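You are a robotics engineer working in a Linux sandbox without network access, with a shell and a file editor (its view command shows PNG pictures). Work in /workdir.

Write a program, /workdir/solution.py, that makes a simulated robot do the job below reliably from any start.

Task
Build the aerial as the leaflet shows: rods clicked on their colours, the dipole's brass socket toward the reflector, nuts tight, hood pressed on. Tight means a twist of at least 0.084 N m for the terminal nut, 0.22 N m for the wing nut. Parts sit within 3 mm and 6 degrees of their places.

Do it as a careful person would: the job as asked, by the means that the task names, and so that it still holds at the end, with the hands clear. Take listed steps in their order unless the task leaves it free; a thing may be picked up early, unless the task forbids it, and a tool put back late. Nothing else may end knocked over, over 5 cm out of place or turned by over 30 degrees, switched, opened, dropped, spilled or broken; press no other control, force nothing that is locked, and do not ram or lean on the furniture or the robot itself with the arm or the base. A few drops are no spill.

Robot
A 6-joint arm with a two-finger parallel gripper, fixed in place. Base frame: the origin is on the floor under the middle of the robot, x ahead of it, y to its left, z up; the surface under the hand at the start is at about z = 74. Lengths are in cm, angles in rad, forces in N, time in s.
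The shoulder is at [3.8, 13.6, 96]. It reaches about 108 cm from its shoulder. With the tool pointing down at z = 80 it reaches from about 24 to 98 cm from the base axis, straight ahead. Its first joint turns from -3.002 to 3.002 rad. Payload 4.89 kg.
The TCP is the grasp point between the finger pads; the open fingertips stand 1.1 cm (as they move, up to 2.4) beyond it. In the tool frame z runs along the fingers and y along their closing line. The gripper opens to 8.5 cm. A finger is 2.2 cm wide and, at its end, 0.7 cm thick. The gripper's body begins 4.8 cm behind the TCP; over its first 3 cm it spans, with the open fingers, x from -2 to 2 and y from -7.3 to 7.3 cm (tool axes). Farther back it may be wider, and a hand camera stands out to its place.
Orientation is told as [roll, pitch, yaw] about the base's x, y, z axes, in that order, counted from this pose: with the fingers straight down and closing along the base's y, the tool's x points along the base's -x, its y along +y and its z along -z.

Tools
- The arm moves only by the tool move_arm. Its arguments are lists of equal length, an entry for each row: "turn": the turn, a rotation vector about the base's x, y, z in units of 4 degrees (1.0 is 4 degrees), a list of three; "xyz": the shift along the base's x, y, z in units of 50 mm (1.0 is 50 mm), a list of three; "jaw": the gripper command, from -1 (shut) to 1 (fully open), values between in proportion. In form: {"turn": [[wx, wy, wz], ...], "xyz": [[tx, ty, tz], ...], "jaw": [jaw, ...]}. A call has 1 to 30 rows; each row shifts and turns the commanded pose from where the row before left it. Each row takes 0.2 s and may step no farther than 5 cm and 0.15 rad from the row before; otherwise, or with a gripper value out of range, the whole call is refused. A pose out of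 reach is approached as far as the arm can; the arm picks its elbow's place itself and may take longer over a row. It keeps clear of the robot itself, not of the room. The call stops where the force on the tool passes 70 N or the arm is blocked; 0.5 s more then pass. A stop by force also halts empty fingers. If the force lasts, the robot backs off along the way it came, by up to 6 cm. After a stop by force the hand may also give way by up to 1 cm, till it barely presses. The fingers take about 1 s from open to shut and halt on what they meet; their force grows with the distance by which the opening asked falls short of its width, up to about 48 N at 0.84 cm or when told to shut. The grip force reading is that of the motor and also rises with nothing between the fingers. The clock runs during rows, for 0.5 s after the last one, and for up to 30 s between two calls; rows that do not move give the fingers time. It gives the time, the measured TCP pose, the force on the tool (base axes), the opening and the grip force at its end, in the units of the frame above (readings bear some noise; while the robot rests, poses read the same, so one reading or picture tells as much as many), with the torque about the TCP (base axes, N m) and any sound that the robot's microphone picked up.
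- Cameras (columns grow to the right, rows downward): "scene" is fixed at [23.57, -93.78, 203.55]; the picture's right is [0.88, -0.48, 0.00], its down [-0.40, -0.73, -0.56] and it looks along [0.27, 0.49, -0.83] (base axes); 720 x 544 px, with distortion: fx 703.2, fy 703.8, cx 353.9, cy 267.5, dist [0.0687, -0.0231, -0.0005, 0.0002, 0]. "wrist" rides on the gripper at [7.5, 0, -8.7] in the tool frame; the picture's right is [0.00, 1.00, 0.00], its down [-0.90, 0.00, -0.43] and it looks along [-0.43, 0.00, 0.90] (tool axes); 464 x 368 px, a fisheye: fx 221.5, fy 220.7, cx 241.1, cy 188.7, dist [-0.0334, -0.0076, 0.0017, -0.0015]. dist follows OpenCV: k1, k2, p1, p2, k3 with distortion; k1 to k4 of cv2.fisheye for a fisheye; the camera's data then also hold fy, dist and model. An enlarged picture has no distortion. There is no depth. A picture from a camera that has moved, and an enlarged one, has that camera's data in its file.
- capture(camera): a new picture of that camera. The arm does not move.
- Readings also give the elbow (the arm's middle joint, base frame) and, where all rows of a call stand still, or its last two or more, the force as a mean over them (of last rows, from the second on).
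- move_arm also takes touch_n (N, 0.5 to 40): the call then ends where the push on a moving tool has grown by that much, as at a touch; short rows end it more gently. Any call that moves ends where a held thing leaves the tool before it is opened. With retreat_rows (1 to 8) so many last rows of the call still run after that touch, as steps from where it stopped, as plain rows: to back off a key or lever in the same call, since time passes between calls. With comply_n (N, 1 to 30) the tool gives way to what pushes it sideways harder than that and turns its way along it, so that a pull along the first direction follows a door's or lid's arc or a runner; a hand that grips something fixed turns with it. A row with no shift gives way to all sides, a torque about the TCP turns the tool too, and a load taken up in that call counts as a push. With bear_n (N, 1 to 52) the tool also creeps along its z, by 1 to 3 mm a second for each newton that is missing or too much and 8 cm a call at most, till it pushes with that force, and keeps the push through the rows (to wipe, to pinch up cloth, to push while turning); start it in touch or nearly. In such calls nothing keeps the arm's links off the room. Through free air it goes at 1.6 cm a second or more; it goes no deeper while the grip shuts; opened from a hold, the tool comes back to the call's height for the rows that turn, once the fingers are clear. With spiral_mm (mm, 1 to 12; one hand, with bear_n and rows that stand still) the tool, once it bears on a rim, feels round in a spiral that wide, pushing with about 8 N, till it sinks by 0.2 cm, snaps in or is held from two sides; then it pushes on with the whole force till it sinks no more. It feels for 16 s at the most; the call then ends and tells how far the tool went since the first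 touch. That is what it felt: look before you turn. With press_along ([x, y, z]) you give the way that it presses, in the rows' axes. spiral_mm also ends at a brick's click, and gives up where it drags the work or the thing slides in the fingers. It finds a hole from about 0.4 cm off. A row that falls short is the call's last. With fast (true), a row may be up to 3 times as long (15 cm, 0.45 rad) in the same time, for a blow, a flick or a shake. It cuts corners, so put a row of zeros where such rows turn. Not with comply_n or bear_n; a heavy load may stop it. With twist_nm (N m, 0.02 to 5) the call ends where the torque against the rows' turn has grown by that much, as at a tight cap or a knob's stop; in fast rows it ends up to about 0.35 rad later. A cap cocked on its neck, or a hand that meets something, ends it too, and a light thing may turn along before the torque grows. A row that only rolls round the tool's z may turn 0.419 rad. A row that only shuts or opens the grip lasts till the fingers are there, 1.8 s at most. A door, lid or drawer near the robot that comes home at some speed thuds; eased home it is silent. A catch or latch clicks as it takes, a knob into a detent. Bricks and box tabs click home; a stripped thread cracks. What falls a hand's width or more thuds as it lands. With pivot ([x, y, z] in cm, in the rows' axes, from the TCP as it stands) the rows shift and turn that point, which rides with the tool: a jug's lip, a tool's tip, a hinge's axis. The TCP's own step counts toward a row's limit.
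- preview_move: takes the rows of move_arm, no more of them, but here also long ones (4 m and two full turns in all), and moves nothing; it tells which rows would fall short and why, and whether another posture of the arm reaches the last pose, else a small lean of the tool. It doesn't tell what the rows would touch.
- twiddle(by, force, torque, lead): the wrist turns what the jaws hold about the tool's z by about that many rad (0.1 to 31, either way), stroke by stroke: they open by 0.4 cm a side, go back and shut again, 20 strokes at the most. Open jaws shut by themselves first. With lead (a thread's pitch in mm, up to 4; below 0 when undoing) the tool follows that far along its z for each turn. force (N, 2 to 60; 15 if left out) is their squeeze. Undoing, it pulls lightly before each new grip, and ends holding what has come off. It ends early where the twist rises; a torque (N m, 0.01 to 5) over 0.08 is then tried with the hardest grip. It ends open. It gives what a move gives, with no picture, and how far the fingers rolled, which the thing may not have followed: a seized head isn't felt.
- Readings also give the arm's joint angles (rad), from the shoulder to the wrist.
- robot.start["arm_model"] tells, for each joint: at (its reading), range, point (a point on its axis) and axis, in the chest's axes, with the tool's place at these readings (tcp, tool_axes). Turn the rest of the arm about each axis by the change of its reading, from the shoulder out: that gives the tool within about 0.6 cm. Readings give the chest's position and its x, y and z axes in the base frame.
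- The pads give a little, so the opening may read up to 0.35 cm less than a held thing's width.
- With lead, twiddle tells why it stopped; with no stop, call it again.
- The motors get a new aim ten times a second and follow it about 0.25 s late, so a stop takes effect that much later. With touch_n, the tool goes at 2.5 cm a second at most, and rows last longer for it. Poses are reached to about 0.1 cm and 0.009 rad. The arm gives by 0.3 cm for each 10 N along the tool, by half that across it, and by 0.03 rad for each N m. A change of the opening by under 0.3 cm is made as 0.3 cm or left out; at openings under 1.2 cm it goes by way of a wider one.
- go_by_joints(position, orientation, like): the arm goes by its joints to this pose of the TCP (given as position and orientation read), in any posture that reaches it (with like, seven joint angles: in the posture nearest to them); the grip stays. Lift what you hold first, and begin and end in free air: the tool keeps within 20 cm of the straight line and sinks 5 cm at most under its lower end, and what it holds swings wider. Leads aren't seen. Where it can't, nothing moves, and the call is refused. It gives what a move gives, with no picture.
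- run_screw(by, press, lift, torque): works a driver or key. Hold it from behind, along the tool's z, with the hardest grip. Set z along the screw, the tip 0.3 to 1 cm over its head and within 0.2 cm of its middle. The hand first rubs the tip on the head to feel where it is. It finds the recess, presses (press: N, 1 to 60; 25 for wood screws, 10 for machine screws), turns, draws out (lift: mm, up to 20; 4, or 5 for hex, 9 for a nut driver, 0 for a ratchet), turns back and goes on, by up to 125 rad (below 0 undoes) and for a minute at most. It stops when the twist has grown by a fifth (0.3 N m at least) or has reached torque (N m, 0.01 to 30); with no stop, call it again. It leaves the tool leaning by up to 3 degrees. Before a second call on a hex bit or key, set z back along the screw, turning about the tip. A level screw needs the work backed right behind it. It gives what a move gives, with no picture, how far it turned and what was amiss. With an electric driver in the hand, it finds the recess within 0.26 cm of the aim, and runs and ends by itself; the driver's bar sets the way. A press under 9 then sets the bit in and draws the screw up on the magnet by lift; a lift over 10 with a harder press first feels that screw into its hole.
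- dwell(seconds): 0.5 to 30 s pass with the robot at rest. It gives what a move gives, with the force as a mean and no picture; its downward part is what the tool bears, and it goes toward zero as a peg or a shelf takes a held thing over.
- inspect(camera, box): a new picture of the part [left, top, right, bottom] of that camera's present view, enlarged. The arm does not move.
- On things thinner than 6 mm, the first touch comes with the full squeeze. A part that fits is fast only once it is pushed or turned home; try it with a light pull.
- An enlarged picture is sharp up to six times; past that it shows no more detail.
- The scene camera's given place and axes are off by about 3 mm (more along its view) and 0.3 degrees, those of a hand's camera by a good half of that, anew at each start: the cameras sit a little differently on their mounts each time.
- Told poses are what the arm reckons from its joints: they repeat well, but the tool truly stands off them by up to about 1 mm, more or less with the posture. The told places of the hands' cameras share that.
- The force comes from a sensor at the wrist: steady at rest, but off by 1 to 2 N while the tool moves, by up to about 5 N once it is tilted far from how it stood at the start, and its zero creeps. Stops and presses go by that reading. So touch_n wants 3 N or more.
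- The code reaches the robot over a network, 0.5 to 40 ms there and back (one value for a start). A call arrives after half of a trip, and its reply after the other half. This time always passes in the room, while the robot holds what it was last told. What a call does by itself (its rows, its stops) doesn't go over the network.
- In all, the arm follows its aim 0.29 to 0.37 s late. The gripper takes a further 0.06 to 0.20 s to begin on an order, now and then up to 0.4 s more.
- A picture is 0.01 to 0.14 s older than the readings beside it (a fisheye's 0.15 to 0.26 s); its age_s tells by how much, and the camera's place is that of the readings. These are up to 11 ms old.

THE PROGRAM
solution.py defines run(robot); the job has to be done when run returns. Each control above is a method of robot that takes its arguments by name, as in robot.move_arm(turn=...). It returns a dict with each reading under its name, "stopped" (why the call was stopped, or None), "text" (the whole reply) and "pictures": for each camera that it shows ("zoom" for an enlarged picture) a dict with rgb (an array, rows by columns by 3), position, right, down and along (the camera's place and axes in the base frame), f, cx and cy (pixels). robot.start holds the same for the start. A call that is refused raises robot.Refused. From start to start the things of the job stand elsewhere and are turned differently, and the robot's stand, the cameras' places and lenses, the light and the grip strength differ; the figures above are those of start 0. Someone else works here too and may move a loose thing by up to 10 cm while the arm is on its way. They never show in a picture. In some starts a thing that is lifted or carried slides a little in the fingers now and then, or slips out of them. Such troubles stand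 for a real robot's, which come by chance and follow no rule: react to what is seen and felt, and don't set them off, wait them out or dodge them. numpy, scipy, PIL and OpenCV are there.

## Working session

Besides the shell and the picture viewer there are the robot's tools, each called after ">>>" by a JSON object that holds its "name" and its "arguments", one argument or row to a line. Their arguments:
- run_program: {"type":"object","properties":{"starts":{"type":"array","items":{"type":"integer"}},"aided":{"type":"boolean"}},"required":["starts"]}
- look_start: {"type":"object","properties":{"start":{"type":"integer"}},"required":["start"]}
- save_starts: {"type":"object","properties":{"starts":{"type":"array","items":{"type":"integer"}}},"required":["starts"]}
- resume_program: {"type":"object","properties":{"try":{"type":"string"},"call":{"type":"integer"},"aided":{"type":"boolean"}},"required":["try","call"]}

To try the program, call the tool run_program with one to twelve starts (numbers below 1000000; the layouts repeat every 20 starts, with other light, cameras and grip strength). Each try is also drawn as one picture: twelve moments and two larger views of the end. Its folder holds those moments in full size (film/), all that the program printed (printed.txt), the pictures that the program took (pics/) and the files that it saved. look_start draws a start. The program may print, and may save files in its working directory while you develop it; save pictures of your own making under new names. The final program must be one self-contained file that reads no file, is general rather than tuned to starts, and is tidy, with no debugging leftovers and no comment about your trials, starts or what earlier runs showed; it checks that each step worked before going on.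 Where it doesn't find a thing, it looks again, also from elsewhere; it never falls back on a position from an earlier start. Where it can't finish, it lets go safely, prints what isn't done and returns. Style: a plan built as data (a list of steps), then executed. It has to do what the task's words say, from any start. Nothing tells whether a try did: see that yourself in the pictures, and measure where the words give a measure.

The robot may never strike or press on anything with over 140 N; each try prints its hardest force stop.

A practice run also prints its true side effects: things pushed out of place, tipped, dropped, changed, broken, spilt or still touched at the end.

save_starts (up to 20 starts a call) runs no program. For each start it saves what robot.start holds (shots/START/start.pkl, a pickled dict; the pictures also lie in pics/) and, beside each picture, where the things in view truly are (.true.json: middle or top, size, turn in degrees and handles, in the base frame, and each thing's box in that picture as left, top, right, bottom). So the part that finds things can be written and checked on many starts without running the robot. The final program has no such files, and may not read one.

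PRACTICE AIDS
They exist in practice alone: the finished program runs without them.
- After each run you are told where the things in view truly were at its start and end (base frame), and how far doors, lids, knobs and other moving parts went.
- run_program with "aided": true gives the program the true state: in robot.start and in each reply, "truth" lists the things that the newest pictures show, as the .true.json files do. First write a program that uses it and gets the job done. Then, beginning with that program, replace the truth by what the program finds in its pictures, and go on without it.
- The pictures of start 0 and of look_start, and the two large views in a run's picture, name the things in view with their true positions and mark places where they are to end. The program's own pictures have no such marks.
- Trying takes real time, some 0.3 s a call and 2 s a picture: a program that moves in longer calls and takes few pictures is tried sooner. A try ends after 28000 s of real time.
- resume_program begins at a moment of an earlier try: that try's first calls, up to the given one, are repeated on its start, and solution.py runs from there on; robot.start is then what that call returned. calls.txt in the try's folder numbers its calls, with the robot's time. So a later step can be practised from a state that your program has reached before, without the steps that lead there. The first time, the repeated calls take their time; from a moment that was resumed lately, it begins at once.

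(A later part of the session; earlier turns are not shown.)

```bash
cd /workdir && wc -l src/*.py && ls dev && cat dev/mk.sh && cat dev/full.py && cat dev/last.sh
```

```text
    96 src/10_geometry.py
   226 src/20_shapes.py
   138 src/30_arm.py
   254 src/40_motion.py
   175 src/50_pictures.py
   259 src/55_fitting.py
   325 src/60_eyes.py
   378 src/65_planning.py
   115 src/70_handling.py
   186 src/80_building.py
    39 src/90_plan.py
  2191 total
at.py
base0.py
collect.py
drop.py
e1.py
ed.py
exp0.py
fetch.py
full.py
harness.py
l.sh
last.sh
lib.py
meas.py
mk.sh
mont.py
offs.py
picks.py
r1.py
s1.py
s2.py
s3.py
s4.py
s5.py
s6.py
s_drag.py
s_prev.py
s_wing.py
s_wing2.py
step.py
t1.py
t10.py
t11.py
t12.py
t13.py
t14.py
t15.py
t16.py
t17.py
t18.py
t19.py
t2.py
t20.py
t21.py
t22.py
t23.py
t24.py
t25.py
t26.py
t27.py
t28.py
t29.py
t3.py
t30.py
t31.py
t32.py
t33.py
t34.py
t35.py
t36.py
t37.py
t38.py
t39.py
t4.py
t40.py
t41.py
t42.py
t43.py
t44.py
t45.py
t46.py
t47.py
t48.py
t49.py
t5.py
t50.py
t51.py
t52.py
t53.py
t54.py
t55.py
t56.py
t57.py
t58.py
t59.py
t6.py
t60.py
t61.py
t62.py
t63.py
t64.py
t65.py
t66.py
t67.py
t68.py
t69.py
t7.py
t8.py
t9.py
top.py
two.sh
z.py
#!/bin/bash
# mk.sh script.py [state file]: builds a development solution.py; prints the call to resume from
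cd /workdir; cat src/*.py dev/harness.py $1 > solution.py
if [ -n "$2" ]; then echo "STATE='$(cat $2)'" >> solution.py; python3 -c "
import pickle,zlib,base64;print('resume at call',pickle.loads(zlib.decompress(base64.b64decode(open('$2').read())))['n'])"; else echo "STATE=None" >> solution.py; fi
python3 -m py_compile solution.py
def script(B):
    global ATTEMPTS; ATTEMPTS=5; t0=time.process_time()
    for i,(action,name) in enumerate(PLAN_OF_WORK):
        if i<getattr(B,'step',0): continue
        ok=attempt(ROBOT,B,action,name); B.step=i+1; save(B,'%02d'%i); log('=== done',ok,action.__name__,name,'t',B.arm.reply.get('t'),'cpu %d'%(time.process_time()-t0))
        if not ok: say('FAILED',action.__name__,name); return
    say('BUILT')
#!/bin/bash
# the newest run's log, without the plain calls
cd /workdir; r=$(ls -d runs/* | tail -1); echo $r; grep -v "^ *[0-9]* *move_arm" $r/log.txt | cut -c1-${W:-150} | head -${1:-40}
```

```bash
cd /workdir && cat src/90_plan.py src/80_building.py
```

```text
# ---------------------------------------------------------------- the plan

PLAN_OF_WORK = [
    (Builder.find, "jig"),
    (Builder.make_room, "reflector"),
    (Builder.lay_on, "reflector"),
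    (Builder.screw_on, "wing nut"),
    (Builder.make_room, "dipole"),
    (Builder.click_on, "dipole"),
    (Builder.lay_on, "balun"),
    (Builder.screw_on, "first nut"),
    (Builder.screw_on, "second nut"),
    (Builder.click_on, "hood"),
    *((action, colour + " rod") for colour in ROD_LENGTHS for action in (Builder.make_room, Builder.click_on)),
    (Builder.withdraw, "jig"),
]
ATTEMPTS = 8


def attempt(robot, builder, action, name):
    """Carries out a step, trying anew after a setback; tells whether it was done."""
    for _ in range(ATTEMPTS):
        try:
            builder.hands.free()
            action(builder, builder.things[name])
            return True
        except (Setback, robot.Refused) as trouble:
            print("%s, %s: %s" % (action.__name__, name, trouble))
    return False


def run(robot):
    builder = Builder(robot)
    for index, (action, name) in enumerate(PLAN_OF_WORK):
        if not attempt(robot, builder, action, name):
            print("Not done:", "; ".join("%s, %s" % (a.__name__, n) for a, n in PLAN_OF_WORK[index:-1]))
            attempt(robot, builder, *PLAN_OF_WORK[-1])
            return
    print("The aerial is built.")
# ---------------------------------------------------------------- building

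THINGS = [*FLAT, "dipole", *(colour + " rod" for colour in ROD_LENGTHS), "reflector", "hood", "balun",
          "first nut", "second nut", "wing nut"]

# How high above its seat each part first meets the aerial, and below what height it is caught there.
HEIGHTS = {"reflector": (1.8, 0.4), "wing nut": (1.0, 0.85), "dipole": (1.2, 0.6), "balun": (1.05, 0.4), "nut": (0.9, 0.82),
           "hood": (2.3, 0.42), **{colour + " rod": (1.2, 0.6) for colour in ROD_LENGTHS}}

# The parts that nothing guides along the boom while they are let down.
STRADDLING = ["dipole", *(colour + " rod" for colour in ROD_LENGTHS)]

# How the fingers drive a nut: the height of their tips above its seat at the first stroke and at the last, their opening while
# they drive and while they go back, the play before the nut follows, the fewest strokes and the twist to reach (N m).
# They work the wing nut as a fork round its hub.
Drive = namedtuple("Drive", "first_tips tips shut loose play strokes twist")
DRIVES = {"wing nut": Drive(0.5, 0.37, 1.7, 4.7, 0.49, 1, 0.33), "nut": Drive(1.7, 1.36, 0.4, 2.3, 1.2, 8, 0.11)}

# Readings of the last joint: the highest from which a nut's first turn fits in, where strokes end, and where a binding one may.
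THREAD_START, STROKE_END, ROLL_END = -0.3, 1.9, 2.75
HARDEST_PRESS = 56


class Builder:
    """The steps of the job. Each checks its result, and raises Setback if it has to be tried anew."""

    def __init__(self, robot):
        kinds = {"first nut": "nut", "second nut": "nut"}
        self.things = {name: Thing(name, kinds.get(name)) for name in THINGS}
        self.room = Room(Linkage(robot.start), self.things)
        self.arm = Arm(robot, self.room)
        self.eyes, self.planner = Eyes(robot, self.arm, self.room), Planner(self.room)
        self.hands = Hands(self.arm, self.eyes, self.planner)

    def find(self, jig):
        """Surveys the bench and measures the jig."""
        views = self.eyes.begin()
        if jig.pose is None or self.things["leaflet"].pose is None:
            raise Setback("the jig or the leaflet is not to be seen")
        self.eyes.calibrate(views)
        jig.built = True
        for name in SEATS:
            if self.things[name].pose is None or self.things[name].shape.radius < 2.5:
                self.eyes.locate(self.things[name])

    def covered_by(self, element):
        """The loose parts on the aerial's site that an element would make hard to get at."""
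        place = carry(self.room.seat_of(element), element.shape.outline)
        outlines = {t: carry(t.pose, t.shape.outline) for t in self.room.others(element) if t.name in SEATS and not t.built}
        return [t for t, outline in outlines.items()
                if self.room.off_site(outline).min() < 0.5 and cdist(outline[:, :2], place[:, :2]).min() < 8]

    def make_room(self, element):
        """Takes away the parts that an element would cover."""
        for _ in SEATS:
            for part in self.covered_by(element)[:1]:
                self.eyes.locate(part)
                self.hands.put_aside(part)

    def offset(self, seat):
        """Where the load stands, seen from a seat."""
        return (inv(seat) @ self.arm.tool @ self.arm.load.hold)[:3, 3]

    def bring(self, part):
        """Fetches a part and lets it down on its seat till it is caught there; returns the seat turned to suit."""
        arm, (entry, caught) = self.arm, HEIGHTS[part.kind]
        seat = self.hands.fetch(part, self.room.seat_of(part))
        if part.kind in DRIVES:
            seat = seat @ pose(axes=rot(max(arm.roll(self.hands.tool_for(seat)) - THREAD_START + 0.05, 0) * Z))
        self.hands.hover(seat, entry + 0.4)
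        ways, aim = np.array([part.kind not in STRADDLING, 1, 0]), seat
        for _ in range(4):
            arm.move(self.hands.tool_for(aim, -0.05), step=0.2, touch_n=5, loaded=True)
            arm.check_load()
            if self.offset(seat)[2] < caught:
                return seat
            arm.move(arm.aim, rest=9, bear_n=8, spiral_mm=4, press_along=[0, 0, -1])
            arm.check_load()
            if self.offset(seat)[2] < -0.5:
                break
            aim = seat @ pose(self.offset(seat) * ways)
            arm.move(self.hands.tool_for(aim, self.offset(seat)[2] + 0.25), loaded=True)
        raise Setback("the %s does not go onto its seat" % part.name)

    def lay_on(self, part):
        """Leaves a part lying in its seat."""
        self.hands.let_go(self.bring(part))
        if not self.eyes.still_there(part):
            raise Setback("the %s does not stay in its seat" % part.name)
        part.built = True

    def click_on(self, part):
        """Lays a part in its seat and presses on its middle with the shut fingers, harder and harder till it snaps."""
        arm = self.arm
        if not part.built:
            arm.heard = ""
            self.lay_on(part)
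        upright = rot(swing_onto(arm.aim[:3, 2], -Z)) @ arm.aim[:3, :3]
        above = pose(part.pose[:3, 3] + (part.shape.high[2] + fingertip(0) + 1.0) * Z, upright)
        arm.set_jaws(0)
        arm.travel(above)
        arm.move(shifted(above, -2.4 * Z), step=0.2, touch_n=3, loaded=True)
        for _ in range(14):
            if "snap" not in arm.heard and arm.force[2] < HARDEST_PRESS:
                arm.move(shifted(arm.aim, -0.2 * Z), rest=1, loaded=True)
        arm.move(shifted(above, 1.5 * Z), step=1.5)
        if arm.heard.rfind("snap") <= arm.heard.rfind("pop"):
            part.built = False
            raise Setback("the %s does not click" % part.name)

    def regain(self, nut):
        """Feels whether a nut sits on its stud already, as it may after a setback, and if so grips it there."""
        arm, drive, place = self.arm, DRIVES[nut.kind], self.room.seat_of(nut)[:3, 3]
        tools = twins("nut", pose(place + (drive.tips + fingertip(drive.shut)) * Z, TOOL_DOWN))
        tool = tools[self.planner.reach_cost(tools).argmin()]
        nut.pose, nut.built = None, False
        arm.set_jaws(drive.loose, 3)
        arm.travel(shifted(tool, 3.5 * Z))
        if arm.move(tool, step=0.5, touch_n=5) and arm.set_jaws(0.4, 5) > 0.9:
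            axes = tool[:3, :3] @ TOOL_DOWN @ rot((arm.opening > 2.5) * np.pi / 2 * Z)
            arm.load, arm.gripped = Load(nut, inv(arm.tool) @ pose(place + HEIGHTS[nut.kind][1] * Z, axes)), arm.opening
        else:
            arm.set_jaws(drive.loose)
            arm.move(shifted(tool, 3.5 * Z))

    def start_thread(self, nut):
        """Turns a nut on its stud under a light push till the thread holds it against a light pull."""
        arm = self.arm
        for _ in range(3):
            arm.roll_by(min(THREAD_START - arm.roll(), 0), 0.2, loaded=True)
            arm.check_load()
            arm.roll_by(STROKE_END - THREAD_START, 0.15, bear_n=4)
            arm.check_load()
            bearing = arm.tool
            arm.move(shifted(bearing, 0.5 * Z), step=0.17, rest=1, loaded=True)
            arm.check_load()
            held = arm.tool[2, 3] - bearing[2, 3] < 0.18
            arm.move(shifted(bearing, 0.1 * Z), step=0.2, loaded=True)
            if held:
                nut.pose, nut.built, arm.load = pose(self.room.seat_of(nut)[:3, 3], (bearing @ arm.load.hold)[:3, :3]), True, None
                return
        raise Setback("the thread does not take the %s" % nut.name)

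    def stroke(self, nut, centre, binds):
        """Takes a nut afresh and turns it, in small steps once it binds; returns the twists of these steps, sorted."""
        arm, drive, twists = self.arm, DRIVES[nut.kind], [0.0] * 3
        arm.move(pose(centre, arm.aim[:3, :3]))
        square = arm.roll() - np.arctan2(*(inv(nut.pose) @ arm.aim)[:2, 1])
        arm.roll_by((square + ROLL_END) % np.pi - ROLL_END - arm.roll(), rest=2)
        zero = arm.torque[2]
        arm.set_jaws(drive.shut)
        binds = (binds or not arm.roll_by(STROKE_END - arm.roll(), twist_nm=0.7 * drive.twist, loaded=True)
                 or arm.torque[2] - zero > 0.6 * drive.twist)
        while binds and arm.roll() < ROLL_END and twists[-3] < drive.twist:
            arm.move(pose(centre, arm.aim[:3, :3] @ rot(0.1 * Z)), rest=1, loaded=True)
            bisect.insort(twists, arm.torque[2] - zero)
        nut.pose = pose(nut.pose[:3, 3], rot(drive.play * Z) @ arm.aim[:3, :3] @ TOOL_DOWN)
        arm.set_jaws(drive.loose)
        return twists

    def tighten(self, nut):
        """Drives a nut down its thread till three readings of one stroke show it tight."""
        arm, drive, twists = self.arm, DRIVES[nut.kind], [0.0]
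        axis = np.r_[arm.tool[:2, 3], nut.pose[2, 3] + fingertip(drive.shut)]
        arm.set_jaws(drive.loose)
        arm.move(arm.aim, rest=1)
        for count in range(1, 21):
            tips = np.interp(count, (1, 8), (drive.first_tips, drive.tips))
            twists = self.stroke(nut, axis + tips * Z, twists[-1] > 0.6 * drive.twist)
            if count >= drive.strokes and twists[-3] >= drive.twist:
                break
        arm.move(shifted(arm.aim, 3.5 * Z), step=1.2)
        if twists[-3] < drive.twist:
            raise Setback("the %s does not come tight" % nut.name)

    def screw_on(self, nut):
        if nut.built or nut.pose is None:
            self.regain(nut)
        if not self.arm.load:
            self.bring(nut)
        self.start_thread(nut)
        self.tighten(nut)

    def withdraw(self, jig):
        self.arm.spread()
        self.arm.travel(self.room.raised(self.arm.aim, 22, FULL_OPENING, None))
```

```bash
cd /workdir && dev/mk.sh dev/full.py && cat dev/harness.py && df -h . | tail -1
```

```text
# ======================= development harness (not part of the solution)
import pickle,base64,zlib,time,traceback
def f2(x,n=2): return '['+' '.join('%.*f'%(n,v) for v in np.ravel(x))+']'
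def lean(T): return np.degrees(np.arccos(np.clip(-T[2,2],-1,1)))
def tilt_of(T): return np.degrees(np.arccos(np.clip(T[2,2],-1,1)))
LOG=open('log.txt','w')
def log(*a): print('%4d'%ROBOT.n,*a,file=LOG,flush=True)
def say(*a): log(*a); print('%4d'%ROBOT.n,*a)
class Spy:
    def __init__(s,robot,n=0): s.r=robot; s.n=n; s.start=robot.start; s.Refused=robot.Refused; s.truth=[]; s.ops=s.op=[]
    def __getattr__(s,name):
        f=getattr(s.r,name)
        def call(**k):
            r=f(**k); s.n+=1; s.ops=(s.ops+[r.get('opening')])[-4:]; s.op=s.ops; s.truth=r.get('truth') or s.truth
            o={a:b for a,b in k.items() if a not in('turn','xyz','jaw','camera','box')}
            t=r.get('text',''); extra=[l for l in t.split('\n') if any(w in l.lower() for w in('heard','sound','click','thud','crack','stopp','rolled','sank','sink','spiral','first touch','reach'))]
            if name!='inspect' and (o and o!={'touch_n':5} and 'twist_nm' not in o and name!='dwell' or r.get('stopped') or extra) and 'position' in r:
                log('   ',name,o,len(k.get('jaw',[])),'p',f2(r['position']),'F',f2(r['wrist_force'],1),'M',f2(r['moment']),'op',r['opening'],(r.get('stopped') or '').split(';')[0].replace('the force on the tool changed by as much as was asked','touch'),' | '.join(e for e in extra if not e.startswith('stopped'))[:400])
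            return r
        return call
def trace(cls,name,show):
    f=getattr(cls,name)
    def g(s,*a,**k):
        pre=show(s,*a) if show else None
        r=f(s,*a,**k)
        if pre: pre(r)
        return r
    setattr(cls,name,g)
def rel(A,B,axes=np.eye(3),c=(0,0,0)): return f2((at(A,c)-at(B,c))@axes)+f2(np.degrees(rotvec(A[:3,:3]@B[:3,:3].T))@axes,1)
NAMES={'reflector bar':'reflector','balun board':'balun','wing nut':'wing nut','folded dipole':'dipole','terminal nut':'nut','weather hood':'hood'}
def vs(t,T):
    c=[x for x in ROBOT.truth if 'size' in x and (NAMES.get(x['name'])==t.kind or x['name']=='director rod' and t.kind.endswith('rod') and abs(x['size'][1]-ROD_LENGTHS[t.kind[:-4]])<.1)]
    if not c or T is None: return ''
    m=at(T,t.shape.middle); x=min(c,key=lambda x:np.linalg.norm(m-x['centre'])); return 'ERR %s tilt %d/%d'%(f2(m-x['centre']),round(tilt_of(T)),x['tilt'])
trace(Eyes,'study',lambda s,t,*a:lambda r:log('study',t.name,r,*(() if t.pose is None else (f2(t.middle(),1),'tilt %d lift %.2f'%(tilt_of(t.pose),lowest(t.shape,t.pose)),vs(t,t.pose)))))
trace(Eyes,'identify',lambda s,*a:lambda r:log('identify missing',[n for n,t in s.room.things.items() if t.pose is None]))
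FITS=[]
_fit=fit_edges
def fit_edges(*a):
    r=_fit(*a); FITS[:]=FITS[-2:]+[r]; Eyes.last=(*FITS[0],*max(FITS[-2:],key=lambda f:f[1])); return r
trace(Eyes,'in_hand',lambda s,t,H:lambda r:log('  in_hand',t.name,'near',rel(s.last[0],s.arm.tool@H,s.arm.tool[:3,:3],t.shape.middle),'%.2f'%s.last[1],'far',rel(s.last[2],s.arm.tool@H,s.arm.tool[:3,:3],t.shape.middle),'%.2f'%s.last[3],vs(t,s.arm.tool@r)))
trace(Hands,'pick',lambda s,t,m:(log('pick',t.name,'w%.2f lean %d/%d'%(m.width,lean(m.way_in[1]),lean(m.target@inv(m.hold))),'hold',f2(at(m.hold,t.shape.middle)),'out',f2((m.way_out[-1]-m.way_in[1])[:3,3],1),'to',f2(m.target[:3,3],1),'tilt %d'%tilt_of(m.target)),lambda r:log('  gripped',s.arm.gripped))[1])
trace(Builder,'stroke',lambda s,n,c,b:lambda r:log('  stroke',n.name,f2(s.arm.tool[:3,3]-c),f2(s.arm.force,1),len(r)-3,f2(r[-6:])))
trace(Builder,'bring',lambda s,p:lambda r:log('  brought',p.name,f2(s.offset(r))))
trace(Eyes,'still_there',lambda s,p:lambda r:r or log('  still_there',p.name,r))
EVENTS,SHOTS=[],[]
trace(Eyes,'view',lambda s,*a:lambda r:SHOTS.append((ROBOT.n,r.tool,r.opening)))
def record(name):
    def show(s,*a):
        e=dict(what=name,name=a[0].name if a and isinstance(a[0],Thing) else None,arg=a[1:],poses={n:t.pose for n,t in s.room.things.items()},built=[n for n,t in s.room.things.items() if t.built]); k=len(SHOTS)
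        def post(r):
            e.update(shots=SHOTS[k:],result=r,after={n:t.pose for n,t in s.room.things.items()},truth=ROBOT.truth,C=s.correction,gains=s.gains,bench=s.room.bench.pose,tool=s.arm.tool); EVENTS.append(e)
            with open('events.pkl','ab') as f: pickle.dump(e,f)
        return post
    trace(Eyes,name,show)
for _n in ('study','in_hand','still_there','survey'): record(_n)
_init=Setback.__init__
Setback.__init__=lambda s,*a:(say('SETBACK',*a,'op',ROBOT.op),_init(s,*a))[1]
def save(B,name):
    keep=B.arm.robot; B.arm.robot=B.eyes.robot=None
    th={n:dict(t.__dict__,shape=None) for n,t in B.things.items()}; a=dict(B.arm.__dict__,room=None,load=B.arm.load and (B.arm.load.thing.name,B.arm.load.hold),reply={k:v for k,v in B.arm.reply.items() if k!='pictures'})
    e=dict(B.eyes.__dict__,arm=None,room=None); e['lens']=dict(e['lens'],rgb=np.zeros(e['lens']['rgb'].shape,np.uint8))
    open('state_%s.txt'%name.replace(' ','_'),'wb').write(base64.b64encode(zlib.compress(pickle.dumps(dict(th=th,a=a,e=e,link=B.room.linkage.__dict__,bench=B.room.bench.pose,n=ROBOT.n,own={k:v for k,v in B.__dict__.items() if k not in('things','room','arm','eyes','planner','hands')})))))
    B.arm.robot=B.eyes.robot=keep
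def restore(robot,blob):
    d=pickle.loads(zlib.decompress(base64.b64decode(blob))); B=Builder.__new__(Builder); robot.n=d['n']; B.__dict__.update(d['own'])
    B.things={n:Thing(n,t['kind']) for n,t in d['th'].items()}
    for n,t in d['th'].items(): B.things[n].__dict__.update({k:v for k,v in t.items() if k!='shape'})
    L=Linkage.__new__(Linkage); L.__dict__.update(d['link']); B.room=Room(L,B.things); B.room.bench.pose=d['bench']
    B.arm=Arm.__new__(Arm); B.arm.heard=''; B.arm.__dict__.update(d['a'],robot=robot,room=B.room); l=B.arm.load; B.arm.load=l and Load(B.things[l[0]],l[1])
    B.eyes=Eyes.__new__(Eyes); B.eyes.__dict__.update(d['e'],robot=robot,arm=B.arm,room=B.room)
    B.planner=Planner(B.room); B.hands=Hands(B.arm,B.eyes,B.planner); return B
def run(robot):
    global ROBOT
    ROBOT=Spy(robot); B=restore(ROBOT,STATE) if STATE else Builder(ROBOT)
    script(B)
def retry(B,f,*a):
    for k in range(4):
        try: B.hands.free(); return f(*a)
        except Setback: pass
    raise RuntimeError('gave up')
def height(B,seat): return (B.arm.tool@B.arm.load.hold-seat)[:3,3]
def snap(B,p,r=3): B.eyes.view(p,r)
/dev/vda        252G  7.0G   75G   9% /
```

>>> {"name": "run_program", "arguments": {
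  "starts": [1012,1013,1014,1015,1016,1017]
}}

```text
start 1012: the program ran to its end; ended at 1496 s after 979 calls; force stops 0; side effects: none; picture: runs/066_start1012/film.png
truly, at the start (base frame, cm): 
truly, at the end (base frame, cm): reflector bar middle [56.3, 7.7, 79.8], turned -90.0 degrees; wing nut middle [56.3, 7.8, 81.7], turned 81.0 degrees; folded dipole middle [56.3, 0.5, 81.0], turned -89.0 degrees; weather hood middle [56.3, 0.0, 83.1], turned 91.0 degrees; director rod middle [56.3, -6.5, 80.3], turned -90.0 degrees; director rod middle [56.3, -12.0, 80.3], turned -90.0 degrees; director rod middle [56.3, -17.5, 80.3], turned 90.0 degrees; director rod middle [56.3, -23.0, 80.3], turned -90.0 degrees; director rod middle [56.3, -28.5, 80.3], turned -90.0 degrees; short batten middle [52.8, -40.0, 75.2], turned -90.0 degrees; narrow board middle [52.2, -51.6, 74.4], turned -87.0 degrees; leaflet middle [89.2, -4.5, 87.3], turned -87.0 degrees
 137 SETBACK the reflector slipped out of the fingers op [2.76, 1.8, 0.81, 0.81]
lay_on, reflector: the reflector slipped out of the fingers
 197 SETBACK the wing nut has moved op [None, 4.68, 4.68, None]
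screw_on, wing nut: the wing nut has moved
 222 SETBACK the fingers did not close on the wing nut as they should op [2.64, 0.81, 2.67, 2.67]
screw_on, wing nut: the fingers did not close on the wing nut as they should
 552 SETBACK the second nut slipped out of the fingers op [1.29, 1.29, 0.33, 0.33]
screw_on, second nut: the second nut slipped out of the fingers
 979 BUILT

start 1013: the program ran to its end; ended at 1330 s after 872 calls; force stops 0; side effects: none; picture: runs/066_start1013/film.png
truly, at the start (base frame, cm): 
truly, at the end (base frame, cm): reflector bar middle [56.3, 2.7, 79.8], turned -90.0 degrees; wing nut middle [56.3, 2.8, 81.7], turned -102.0 degrees; folded dipole middle [56.3, -4.5, 81.0], turned -90.0 degrees; weather hood middle [56.3, -5.0, 83.1], turned 90.0 degrees; director rod middle [56.3, -11.5, 80.3], turned 90.0 degrees; director rod middle [56.3, -17.0, 80.3], turned -90.0 degrees; director rod middle [56.3, -22.5, 80.3], turned 90.0 degrees; director rod middle [56.3, -28.0, 80.3], turned -90.0 degrees; director rod middle [56.3, -33.5, 80.3], turned -90.0 degrees; short batten middle [52.8, -45.0, 75.2], turned -90.0 degrees; narrow board middle [52.5, -57.0, 74.4], turned -89.0 degrees; leaflet middle [88.6, -8.2, 87.3], turned -89.0 degrees
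 872 BUILT

start 1014: the program ran to its end; ended at 1342 s after 882 calls; force stops 0; side effects: none; picture: runs/066_start1014/film.png
truly, at the start (base frame, cm): reflector bar middle [57.3, 30.7, 75.5], turned 109.0 degrees; balun board middle [77.9, -8.9, 74.6], turned 151.0 degrees; wing nut middle [51.7, 15.1, 74.7], turned 104.0 degrees; folded dipole middle [68.7, 5.9, 76.3], turned 175.0 degrees; terminal nut middle [81.1, 32.2, 74.6], turned 86.0 degrees; terminal nut middle [66.0, 25.2, 75.2], turned -85.0 degrees; weather hood middle [104.0, 10.3, 75.9], turned -23.0 degrees; director rod middle [38.1, 64.2, 76.7], turned -45.0 degrees; director rod middle [37.4, 34.0, 75.0], turned 34.0 degrees; director rod middle [46.9, 54.1, 75.0], turned 32.0 degrees; director rod middle [37.4, 75.3, 75.0], turned 100.0 degrees; director rod middle [21.9, 69.1, 75.0], turned 166.0 degrees
truly, at the end (base frame, cm): reflector bar middle [44.9, 48.9, 79.8], turned 135.0 degrees; wing nut middle [44.9, 48.9, 81.7], turned 134.0 degrees; folded dipole middle [50.1, 43.7, 81.0], turned -45.0 degrees; weather hood middle [50.4, 43.4, 83.1], turned 135.0 degrees; director rod middle [55.0, 38.8, 80.3], turned -45.0 degrees; director rod middle [58.9, 34.9, 80.3], turned -46.0 degrees; director rod middle [62.8, 31.0, 80.3], turned 135.0 degrees; director rod middle [66.7, 27.1, 80.3], turned 134.0 degrees; director rod middle [70.6, 23.2, 80.3], turned 135.0 degrees; short batten middle [75.5, 11.5, 75.2], turned -44.0 degrees; narrow board middle [92.1, 7.1, 74.4], turned -55.0 degrees; leaflet middle [79.5, 57.8, 87.3], turned -37.0 degrees
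 424 SETBACK the fingers met something on their way to the second nut op [2.72, None, 2.72, 2.72]
screw_on, second nut: the fingers met something on their way to the second nut
 440 SETBACK the fingers met something on their way to the second nut op [2.76, None, 2.72, 2.76]
screw_on, second nut: the fingers met something on their way to the second nut
 456 SETBACK the fingers met something on their way to the second nut op [2.76, None, 2.72, 2.76]
screw_on, second nut: the fingers met something on their way to the second nut
 882 BUILT

start 1015: the program ran to its end; ended at 1318 s after 893 calls; force stops 0; side effects: none; picture: runs/066_start1015/film.png
truly, at the start (base frame, cm): reflector bar middle [45.0, -6.9, 75.0], turned 79.0 degrees; balun board middle [31.7, -55.9, 75.2], turned -1.0 degrees; wing nut middle [43.4, -54.6, 74.7], turned 126.0 degrees; folded dipole middle [40.2, -24.5, 76.1], turned 77.0 degrees; terminal nut middle [54.8, -61.8, 74.6], turned -136.0 degrees; terminal nut middle [63.3, -59.2, 74.6], turned -130.0 degrees; weather hood middle [73.3, -37.0, 75.4], turned -91.0 degrees; director rod middle [32.7, 20.1, 75.5], turned -157.0 degrees; director rod middle [37.3, 37.7, 75.1], turned 125.0 degrees; director rod middle [39.1, 16.5, 76.7], turned -81.0 degrees; director rod middle [57.3, 4.8, 75.0], turned 40.0 degrees; director rod middle [33.6, 11.9, 75.0], turned -85.0 degrees; short batten middle [45.1, -34.9, 75.2], turned -87.0 degrees; leaflet middle [80.2, -2.4, 87.3], turned -106.0 degrees
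truly, at the end (base frame, cm): reflector bar middle [51.3, 7.8, 79.8], turned 90.0 degrees; wing nut middle [51.3, 7.8, 81.7], turned 79.0 degrees; folded dipole middle [51.3, 0.5, 81.0], turned -90.0 degrees; weather hood middle [51.3, 0.0, 83.1], turned -90.0 degrees; director rod middle [51.3, -6.5, 80.3], turned 90.0 degrees; director rod middle [51.3, -12.0, 80.3], turned 90.0 degrees; director rod middle [51.3, -17.5, 80.3], turned -89.0 degrees; director rod middle [51.3, -23.0, 80.3], turned 90.0 degrees; director rod middle [51.3, -28.5, 80.3], turned -90.0 degrees; short batten middle [45.1, -34.9, 75.2], turned -87.0 degrees; narrow board middle [43.5, -49.3, 74.4], turned -78.0 degrees; leaflet middle [80.2, -2.4, 87.3], turned -106.0 degrees
 179 SETBACK the fingers did not close on the wing nut as they should op [2.64, 0.8, 2.68, 2.68]
screw_on, wing nut: the fingers did not close on the wing nut as they should
 234 SETBACK the wing nut has moved op [None, 4.72, 4.72, None]
screw_on, wing nut: the wing nut has moved
 893 BUILT

start 1016: the program ran to its end; ended at 1307 s after 877 calls; force stops 0; side effects: none; picture: runs/066_start1016/film.png
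truly, at the start (base frame, cm): 
truly, at the end (base frame, cm): reflector bar middle [63.0, -37.9, 79.8], turned 45.0 degrees; wing nut middle [63.0, -37.8, 81.7], turned 42.0 degrees; folded dipole middle [57.8, -43.0, 81.0], turned -135.0 degrees; weather hood middle [57.5, -43.3, 83.1], turned 45.0 degrees; director rod middle [52.9, -47.9, 80.3], turned -135.0 degrees; director rod middle [49.0, -51.8, 80.3], turned 45.0 degrees; director rod middle [45.1, -55.7, 80.3], turned 45.0 degrees; director rod middle [41.2, -59.6, 80.3], turned -135.0 degrees; director rod middle [37.3, -63.5, 80.3], turned 45.0 degrees; short batten middle [23.8, -67.8, 75.2], turned -128.0 degrees; narrow board middle [16.8, -82.8, 74.4], turned -139.0 degrees; leaflet middle [72.8, -69.1, 87.3], turned -134.0 degrees
 135 SETBACK the reflector has moved op [None, 3.56, 3.56, None]
lay_on, reflector: the reflector has moved
 877 BUILT

start 1017: the program ran to its end; ended at 1243 s after 819 calls; force stops 0; side effects: none; picture: runs/066_start1017/film.png
truly, at the start (base frame, cm): reflector bar middle [40.9, -5.1, 75.0], turned -22.0 degrees; balun board middle [57.5, -58.2, 74.6], turned -38.0 degrees; wing nut middle [38.5, -23.0, 74.7], turned -119.0 degrees; folded dipole middle [44.9, -38.8, 77.3], turned -87.0 degrees; terminal nut middle [39.8, -54.0, 74.6], turned -166.0 degrees; terminal nut middle [59.6, -37.7, 74.6], turned -4.0 degrees; weather hood middle [65.1, -29.2, 75.4], turned 69.0 degrees; director rod middle [60.1, 2.5, 75.0], turned 59.0 degrees; director rod middle [35.0, 47.7, 75.0], turned 77.0 degrees; director rod middle [41.6, 22.5, 75.0], turned 163.0 degrees; director rod middle [57.8, 24.7, 75.0], turned -20.0 degrees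; director rod middle [55.0, 39.8, 75.0], turned 1.0 degrees; long batten middle [45.1, 34.6, 75.2], turned -74.0 degrees
truly, at the end (base frame, cm): reflector bar middle [51.3, 12.8, 79.8], turned 91.0 degrees; wing nut middle [51.3, 12.8, 81.7], turned -86.0 degrees; folded dipole middle [51.3, 5.5, 81.0], turned -90.0 degrees; weather hood middle [51.3, 5.0, 83.1], turned 90.0 degrees; director rod middle [51.3, -1.5, 80.3], turned 90.0 degrees; director rod middle [51.3, -7.0, 80.3], turned 90.0 degrees; director rod middle [51.3, -12.5, 80.3], turned -90.0 degrees; director rod middle [51.3, -18.0, 80.3], turned 90.0 degrees; director rod middle [51.3, -23.5, 80.3], turned 90.0 degrees; short batten middle [44.8, -36.5, 75.2], turned -87.0 degrees; narrow board middle [48.3, -46.8, 74.4], turned -90.0 degrees; leaflet middle [83.8, -5.9, 87.3], turned -83.0 degrees
 617 SETBACK the orange rod has moved op [None, 3.48, 3.48, None]
click_on, orange rod: the orange rod has moved
 819 BUILT
```

```bash
cd /workdir && grep -v "^ *[0-9]* *move_arm" runs/066_start1014/log.txt | awk '$1>395 && $1<520' | cut -c1-190
```

```text
 400   stroke first nut [0.06 -0.15 -0.05] [0.9 0.1 0.5] 0 [0.00 0.00 0.00]
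 409   stroke first nut [0.07 -0.04 -0.05] [1.0 -0.1 0.2] 4 [0.00 0.00 0.10 0.13 0.17 0.20]
 410 === done True screw_on first nut t 649.0 cpu 71
 419 study second nut True [65.9 25.3 75.3] tilt 89 lift 0.68 
 419 pick second nut w1.70 lean 45/14 hold [0.64 0.00 2.18] out [-1.5 -0.4 2.6] to [60.4 12.8 74.6] tilt 89
 424 SETBACK the fingers met something on their way to the second nut op [2.72, None, 2.72, 2.72]
 434 study second nut True [65.9 25.2 75.2] tilt 89 lift 0.62 
 434 pick second nut w1.70 lean 45/14 hold [-0.64 -0.00 2.18] out [-1.5 -0.4 2.6] to [60.4 13.2 74.6] tilt 89
 440 SETBACK the fingers met something on their way to the second nut op [2.76, None, 2.72, 2.76]
 451 study second nut True [65.9 25.2 75.3] tilt 89 lift 0.66 
 451 pick second nut w1.70 lean 50/20 hold [0.84 0.00 2.01] out [-1.5 -0.4 2.6] to [60.4 12.8 74.6] tilt 89
 456 SETBACK the fingers met something on their way to the second nut op [2.76, None, 2.72, 2.76]
 465 study second nut True [65.9 25.3 75.3] tilt 89 lift 0.65 
 465 pick second nut w2.25 lean 20/20 hold [-0.12 0.00 2.47] out [-1.5 0.4 2.6] to [66.3 24.5 75.3] tilt 89
 471   gripped 1.96
 485 study second nut True [57.2 11.1 74.6] tilt 90 lift 0.00 
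 485 pick second nut w1.32 lean 50/40 hold [-0.29 0.00 2.48] out [-0.0 -0.0 3.0] to [59.5 13.0 74.0] tilt 0
 491   gripped 1.2
 493   in_hand second nut near [0.03 0.03 0.00][0.0 -0.0 -0.0] 0.72 far [0.08 0.03 -0.06][0.0 -0.5 -0.0] 0.84 
 506 study second nut True [59.6 12.9 74.9] tilt 0 lift 0.00 
 506 pick second nut w1.32 lean 0/0 hold [0.00 0.00 2.39] out [0.0 -0.0 3.0] to [51.9 44.9 82.2] tilt 0
 512   gripped 1.24
 514   in_hand second nut near [-0.07 0.02 -0.00][0.0 0.0 0.0] 0.75 far [-0.02 0.03 -0.07][0.0 -0.3 0.0] 0.83 
 517   brought second nut [-0.01 -0.05 0.55]
```

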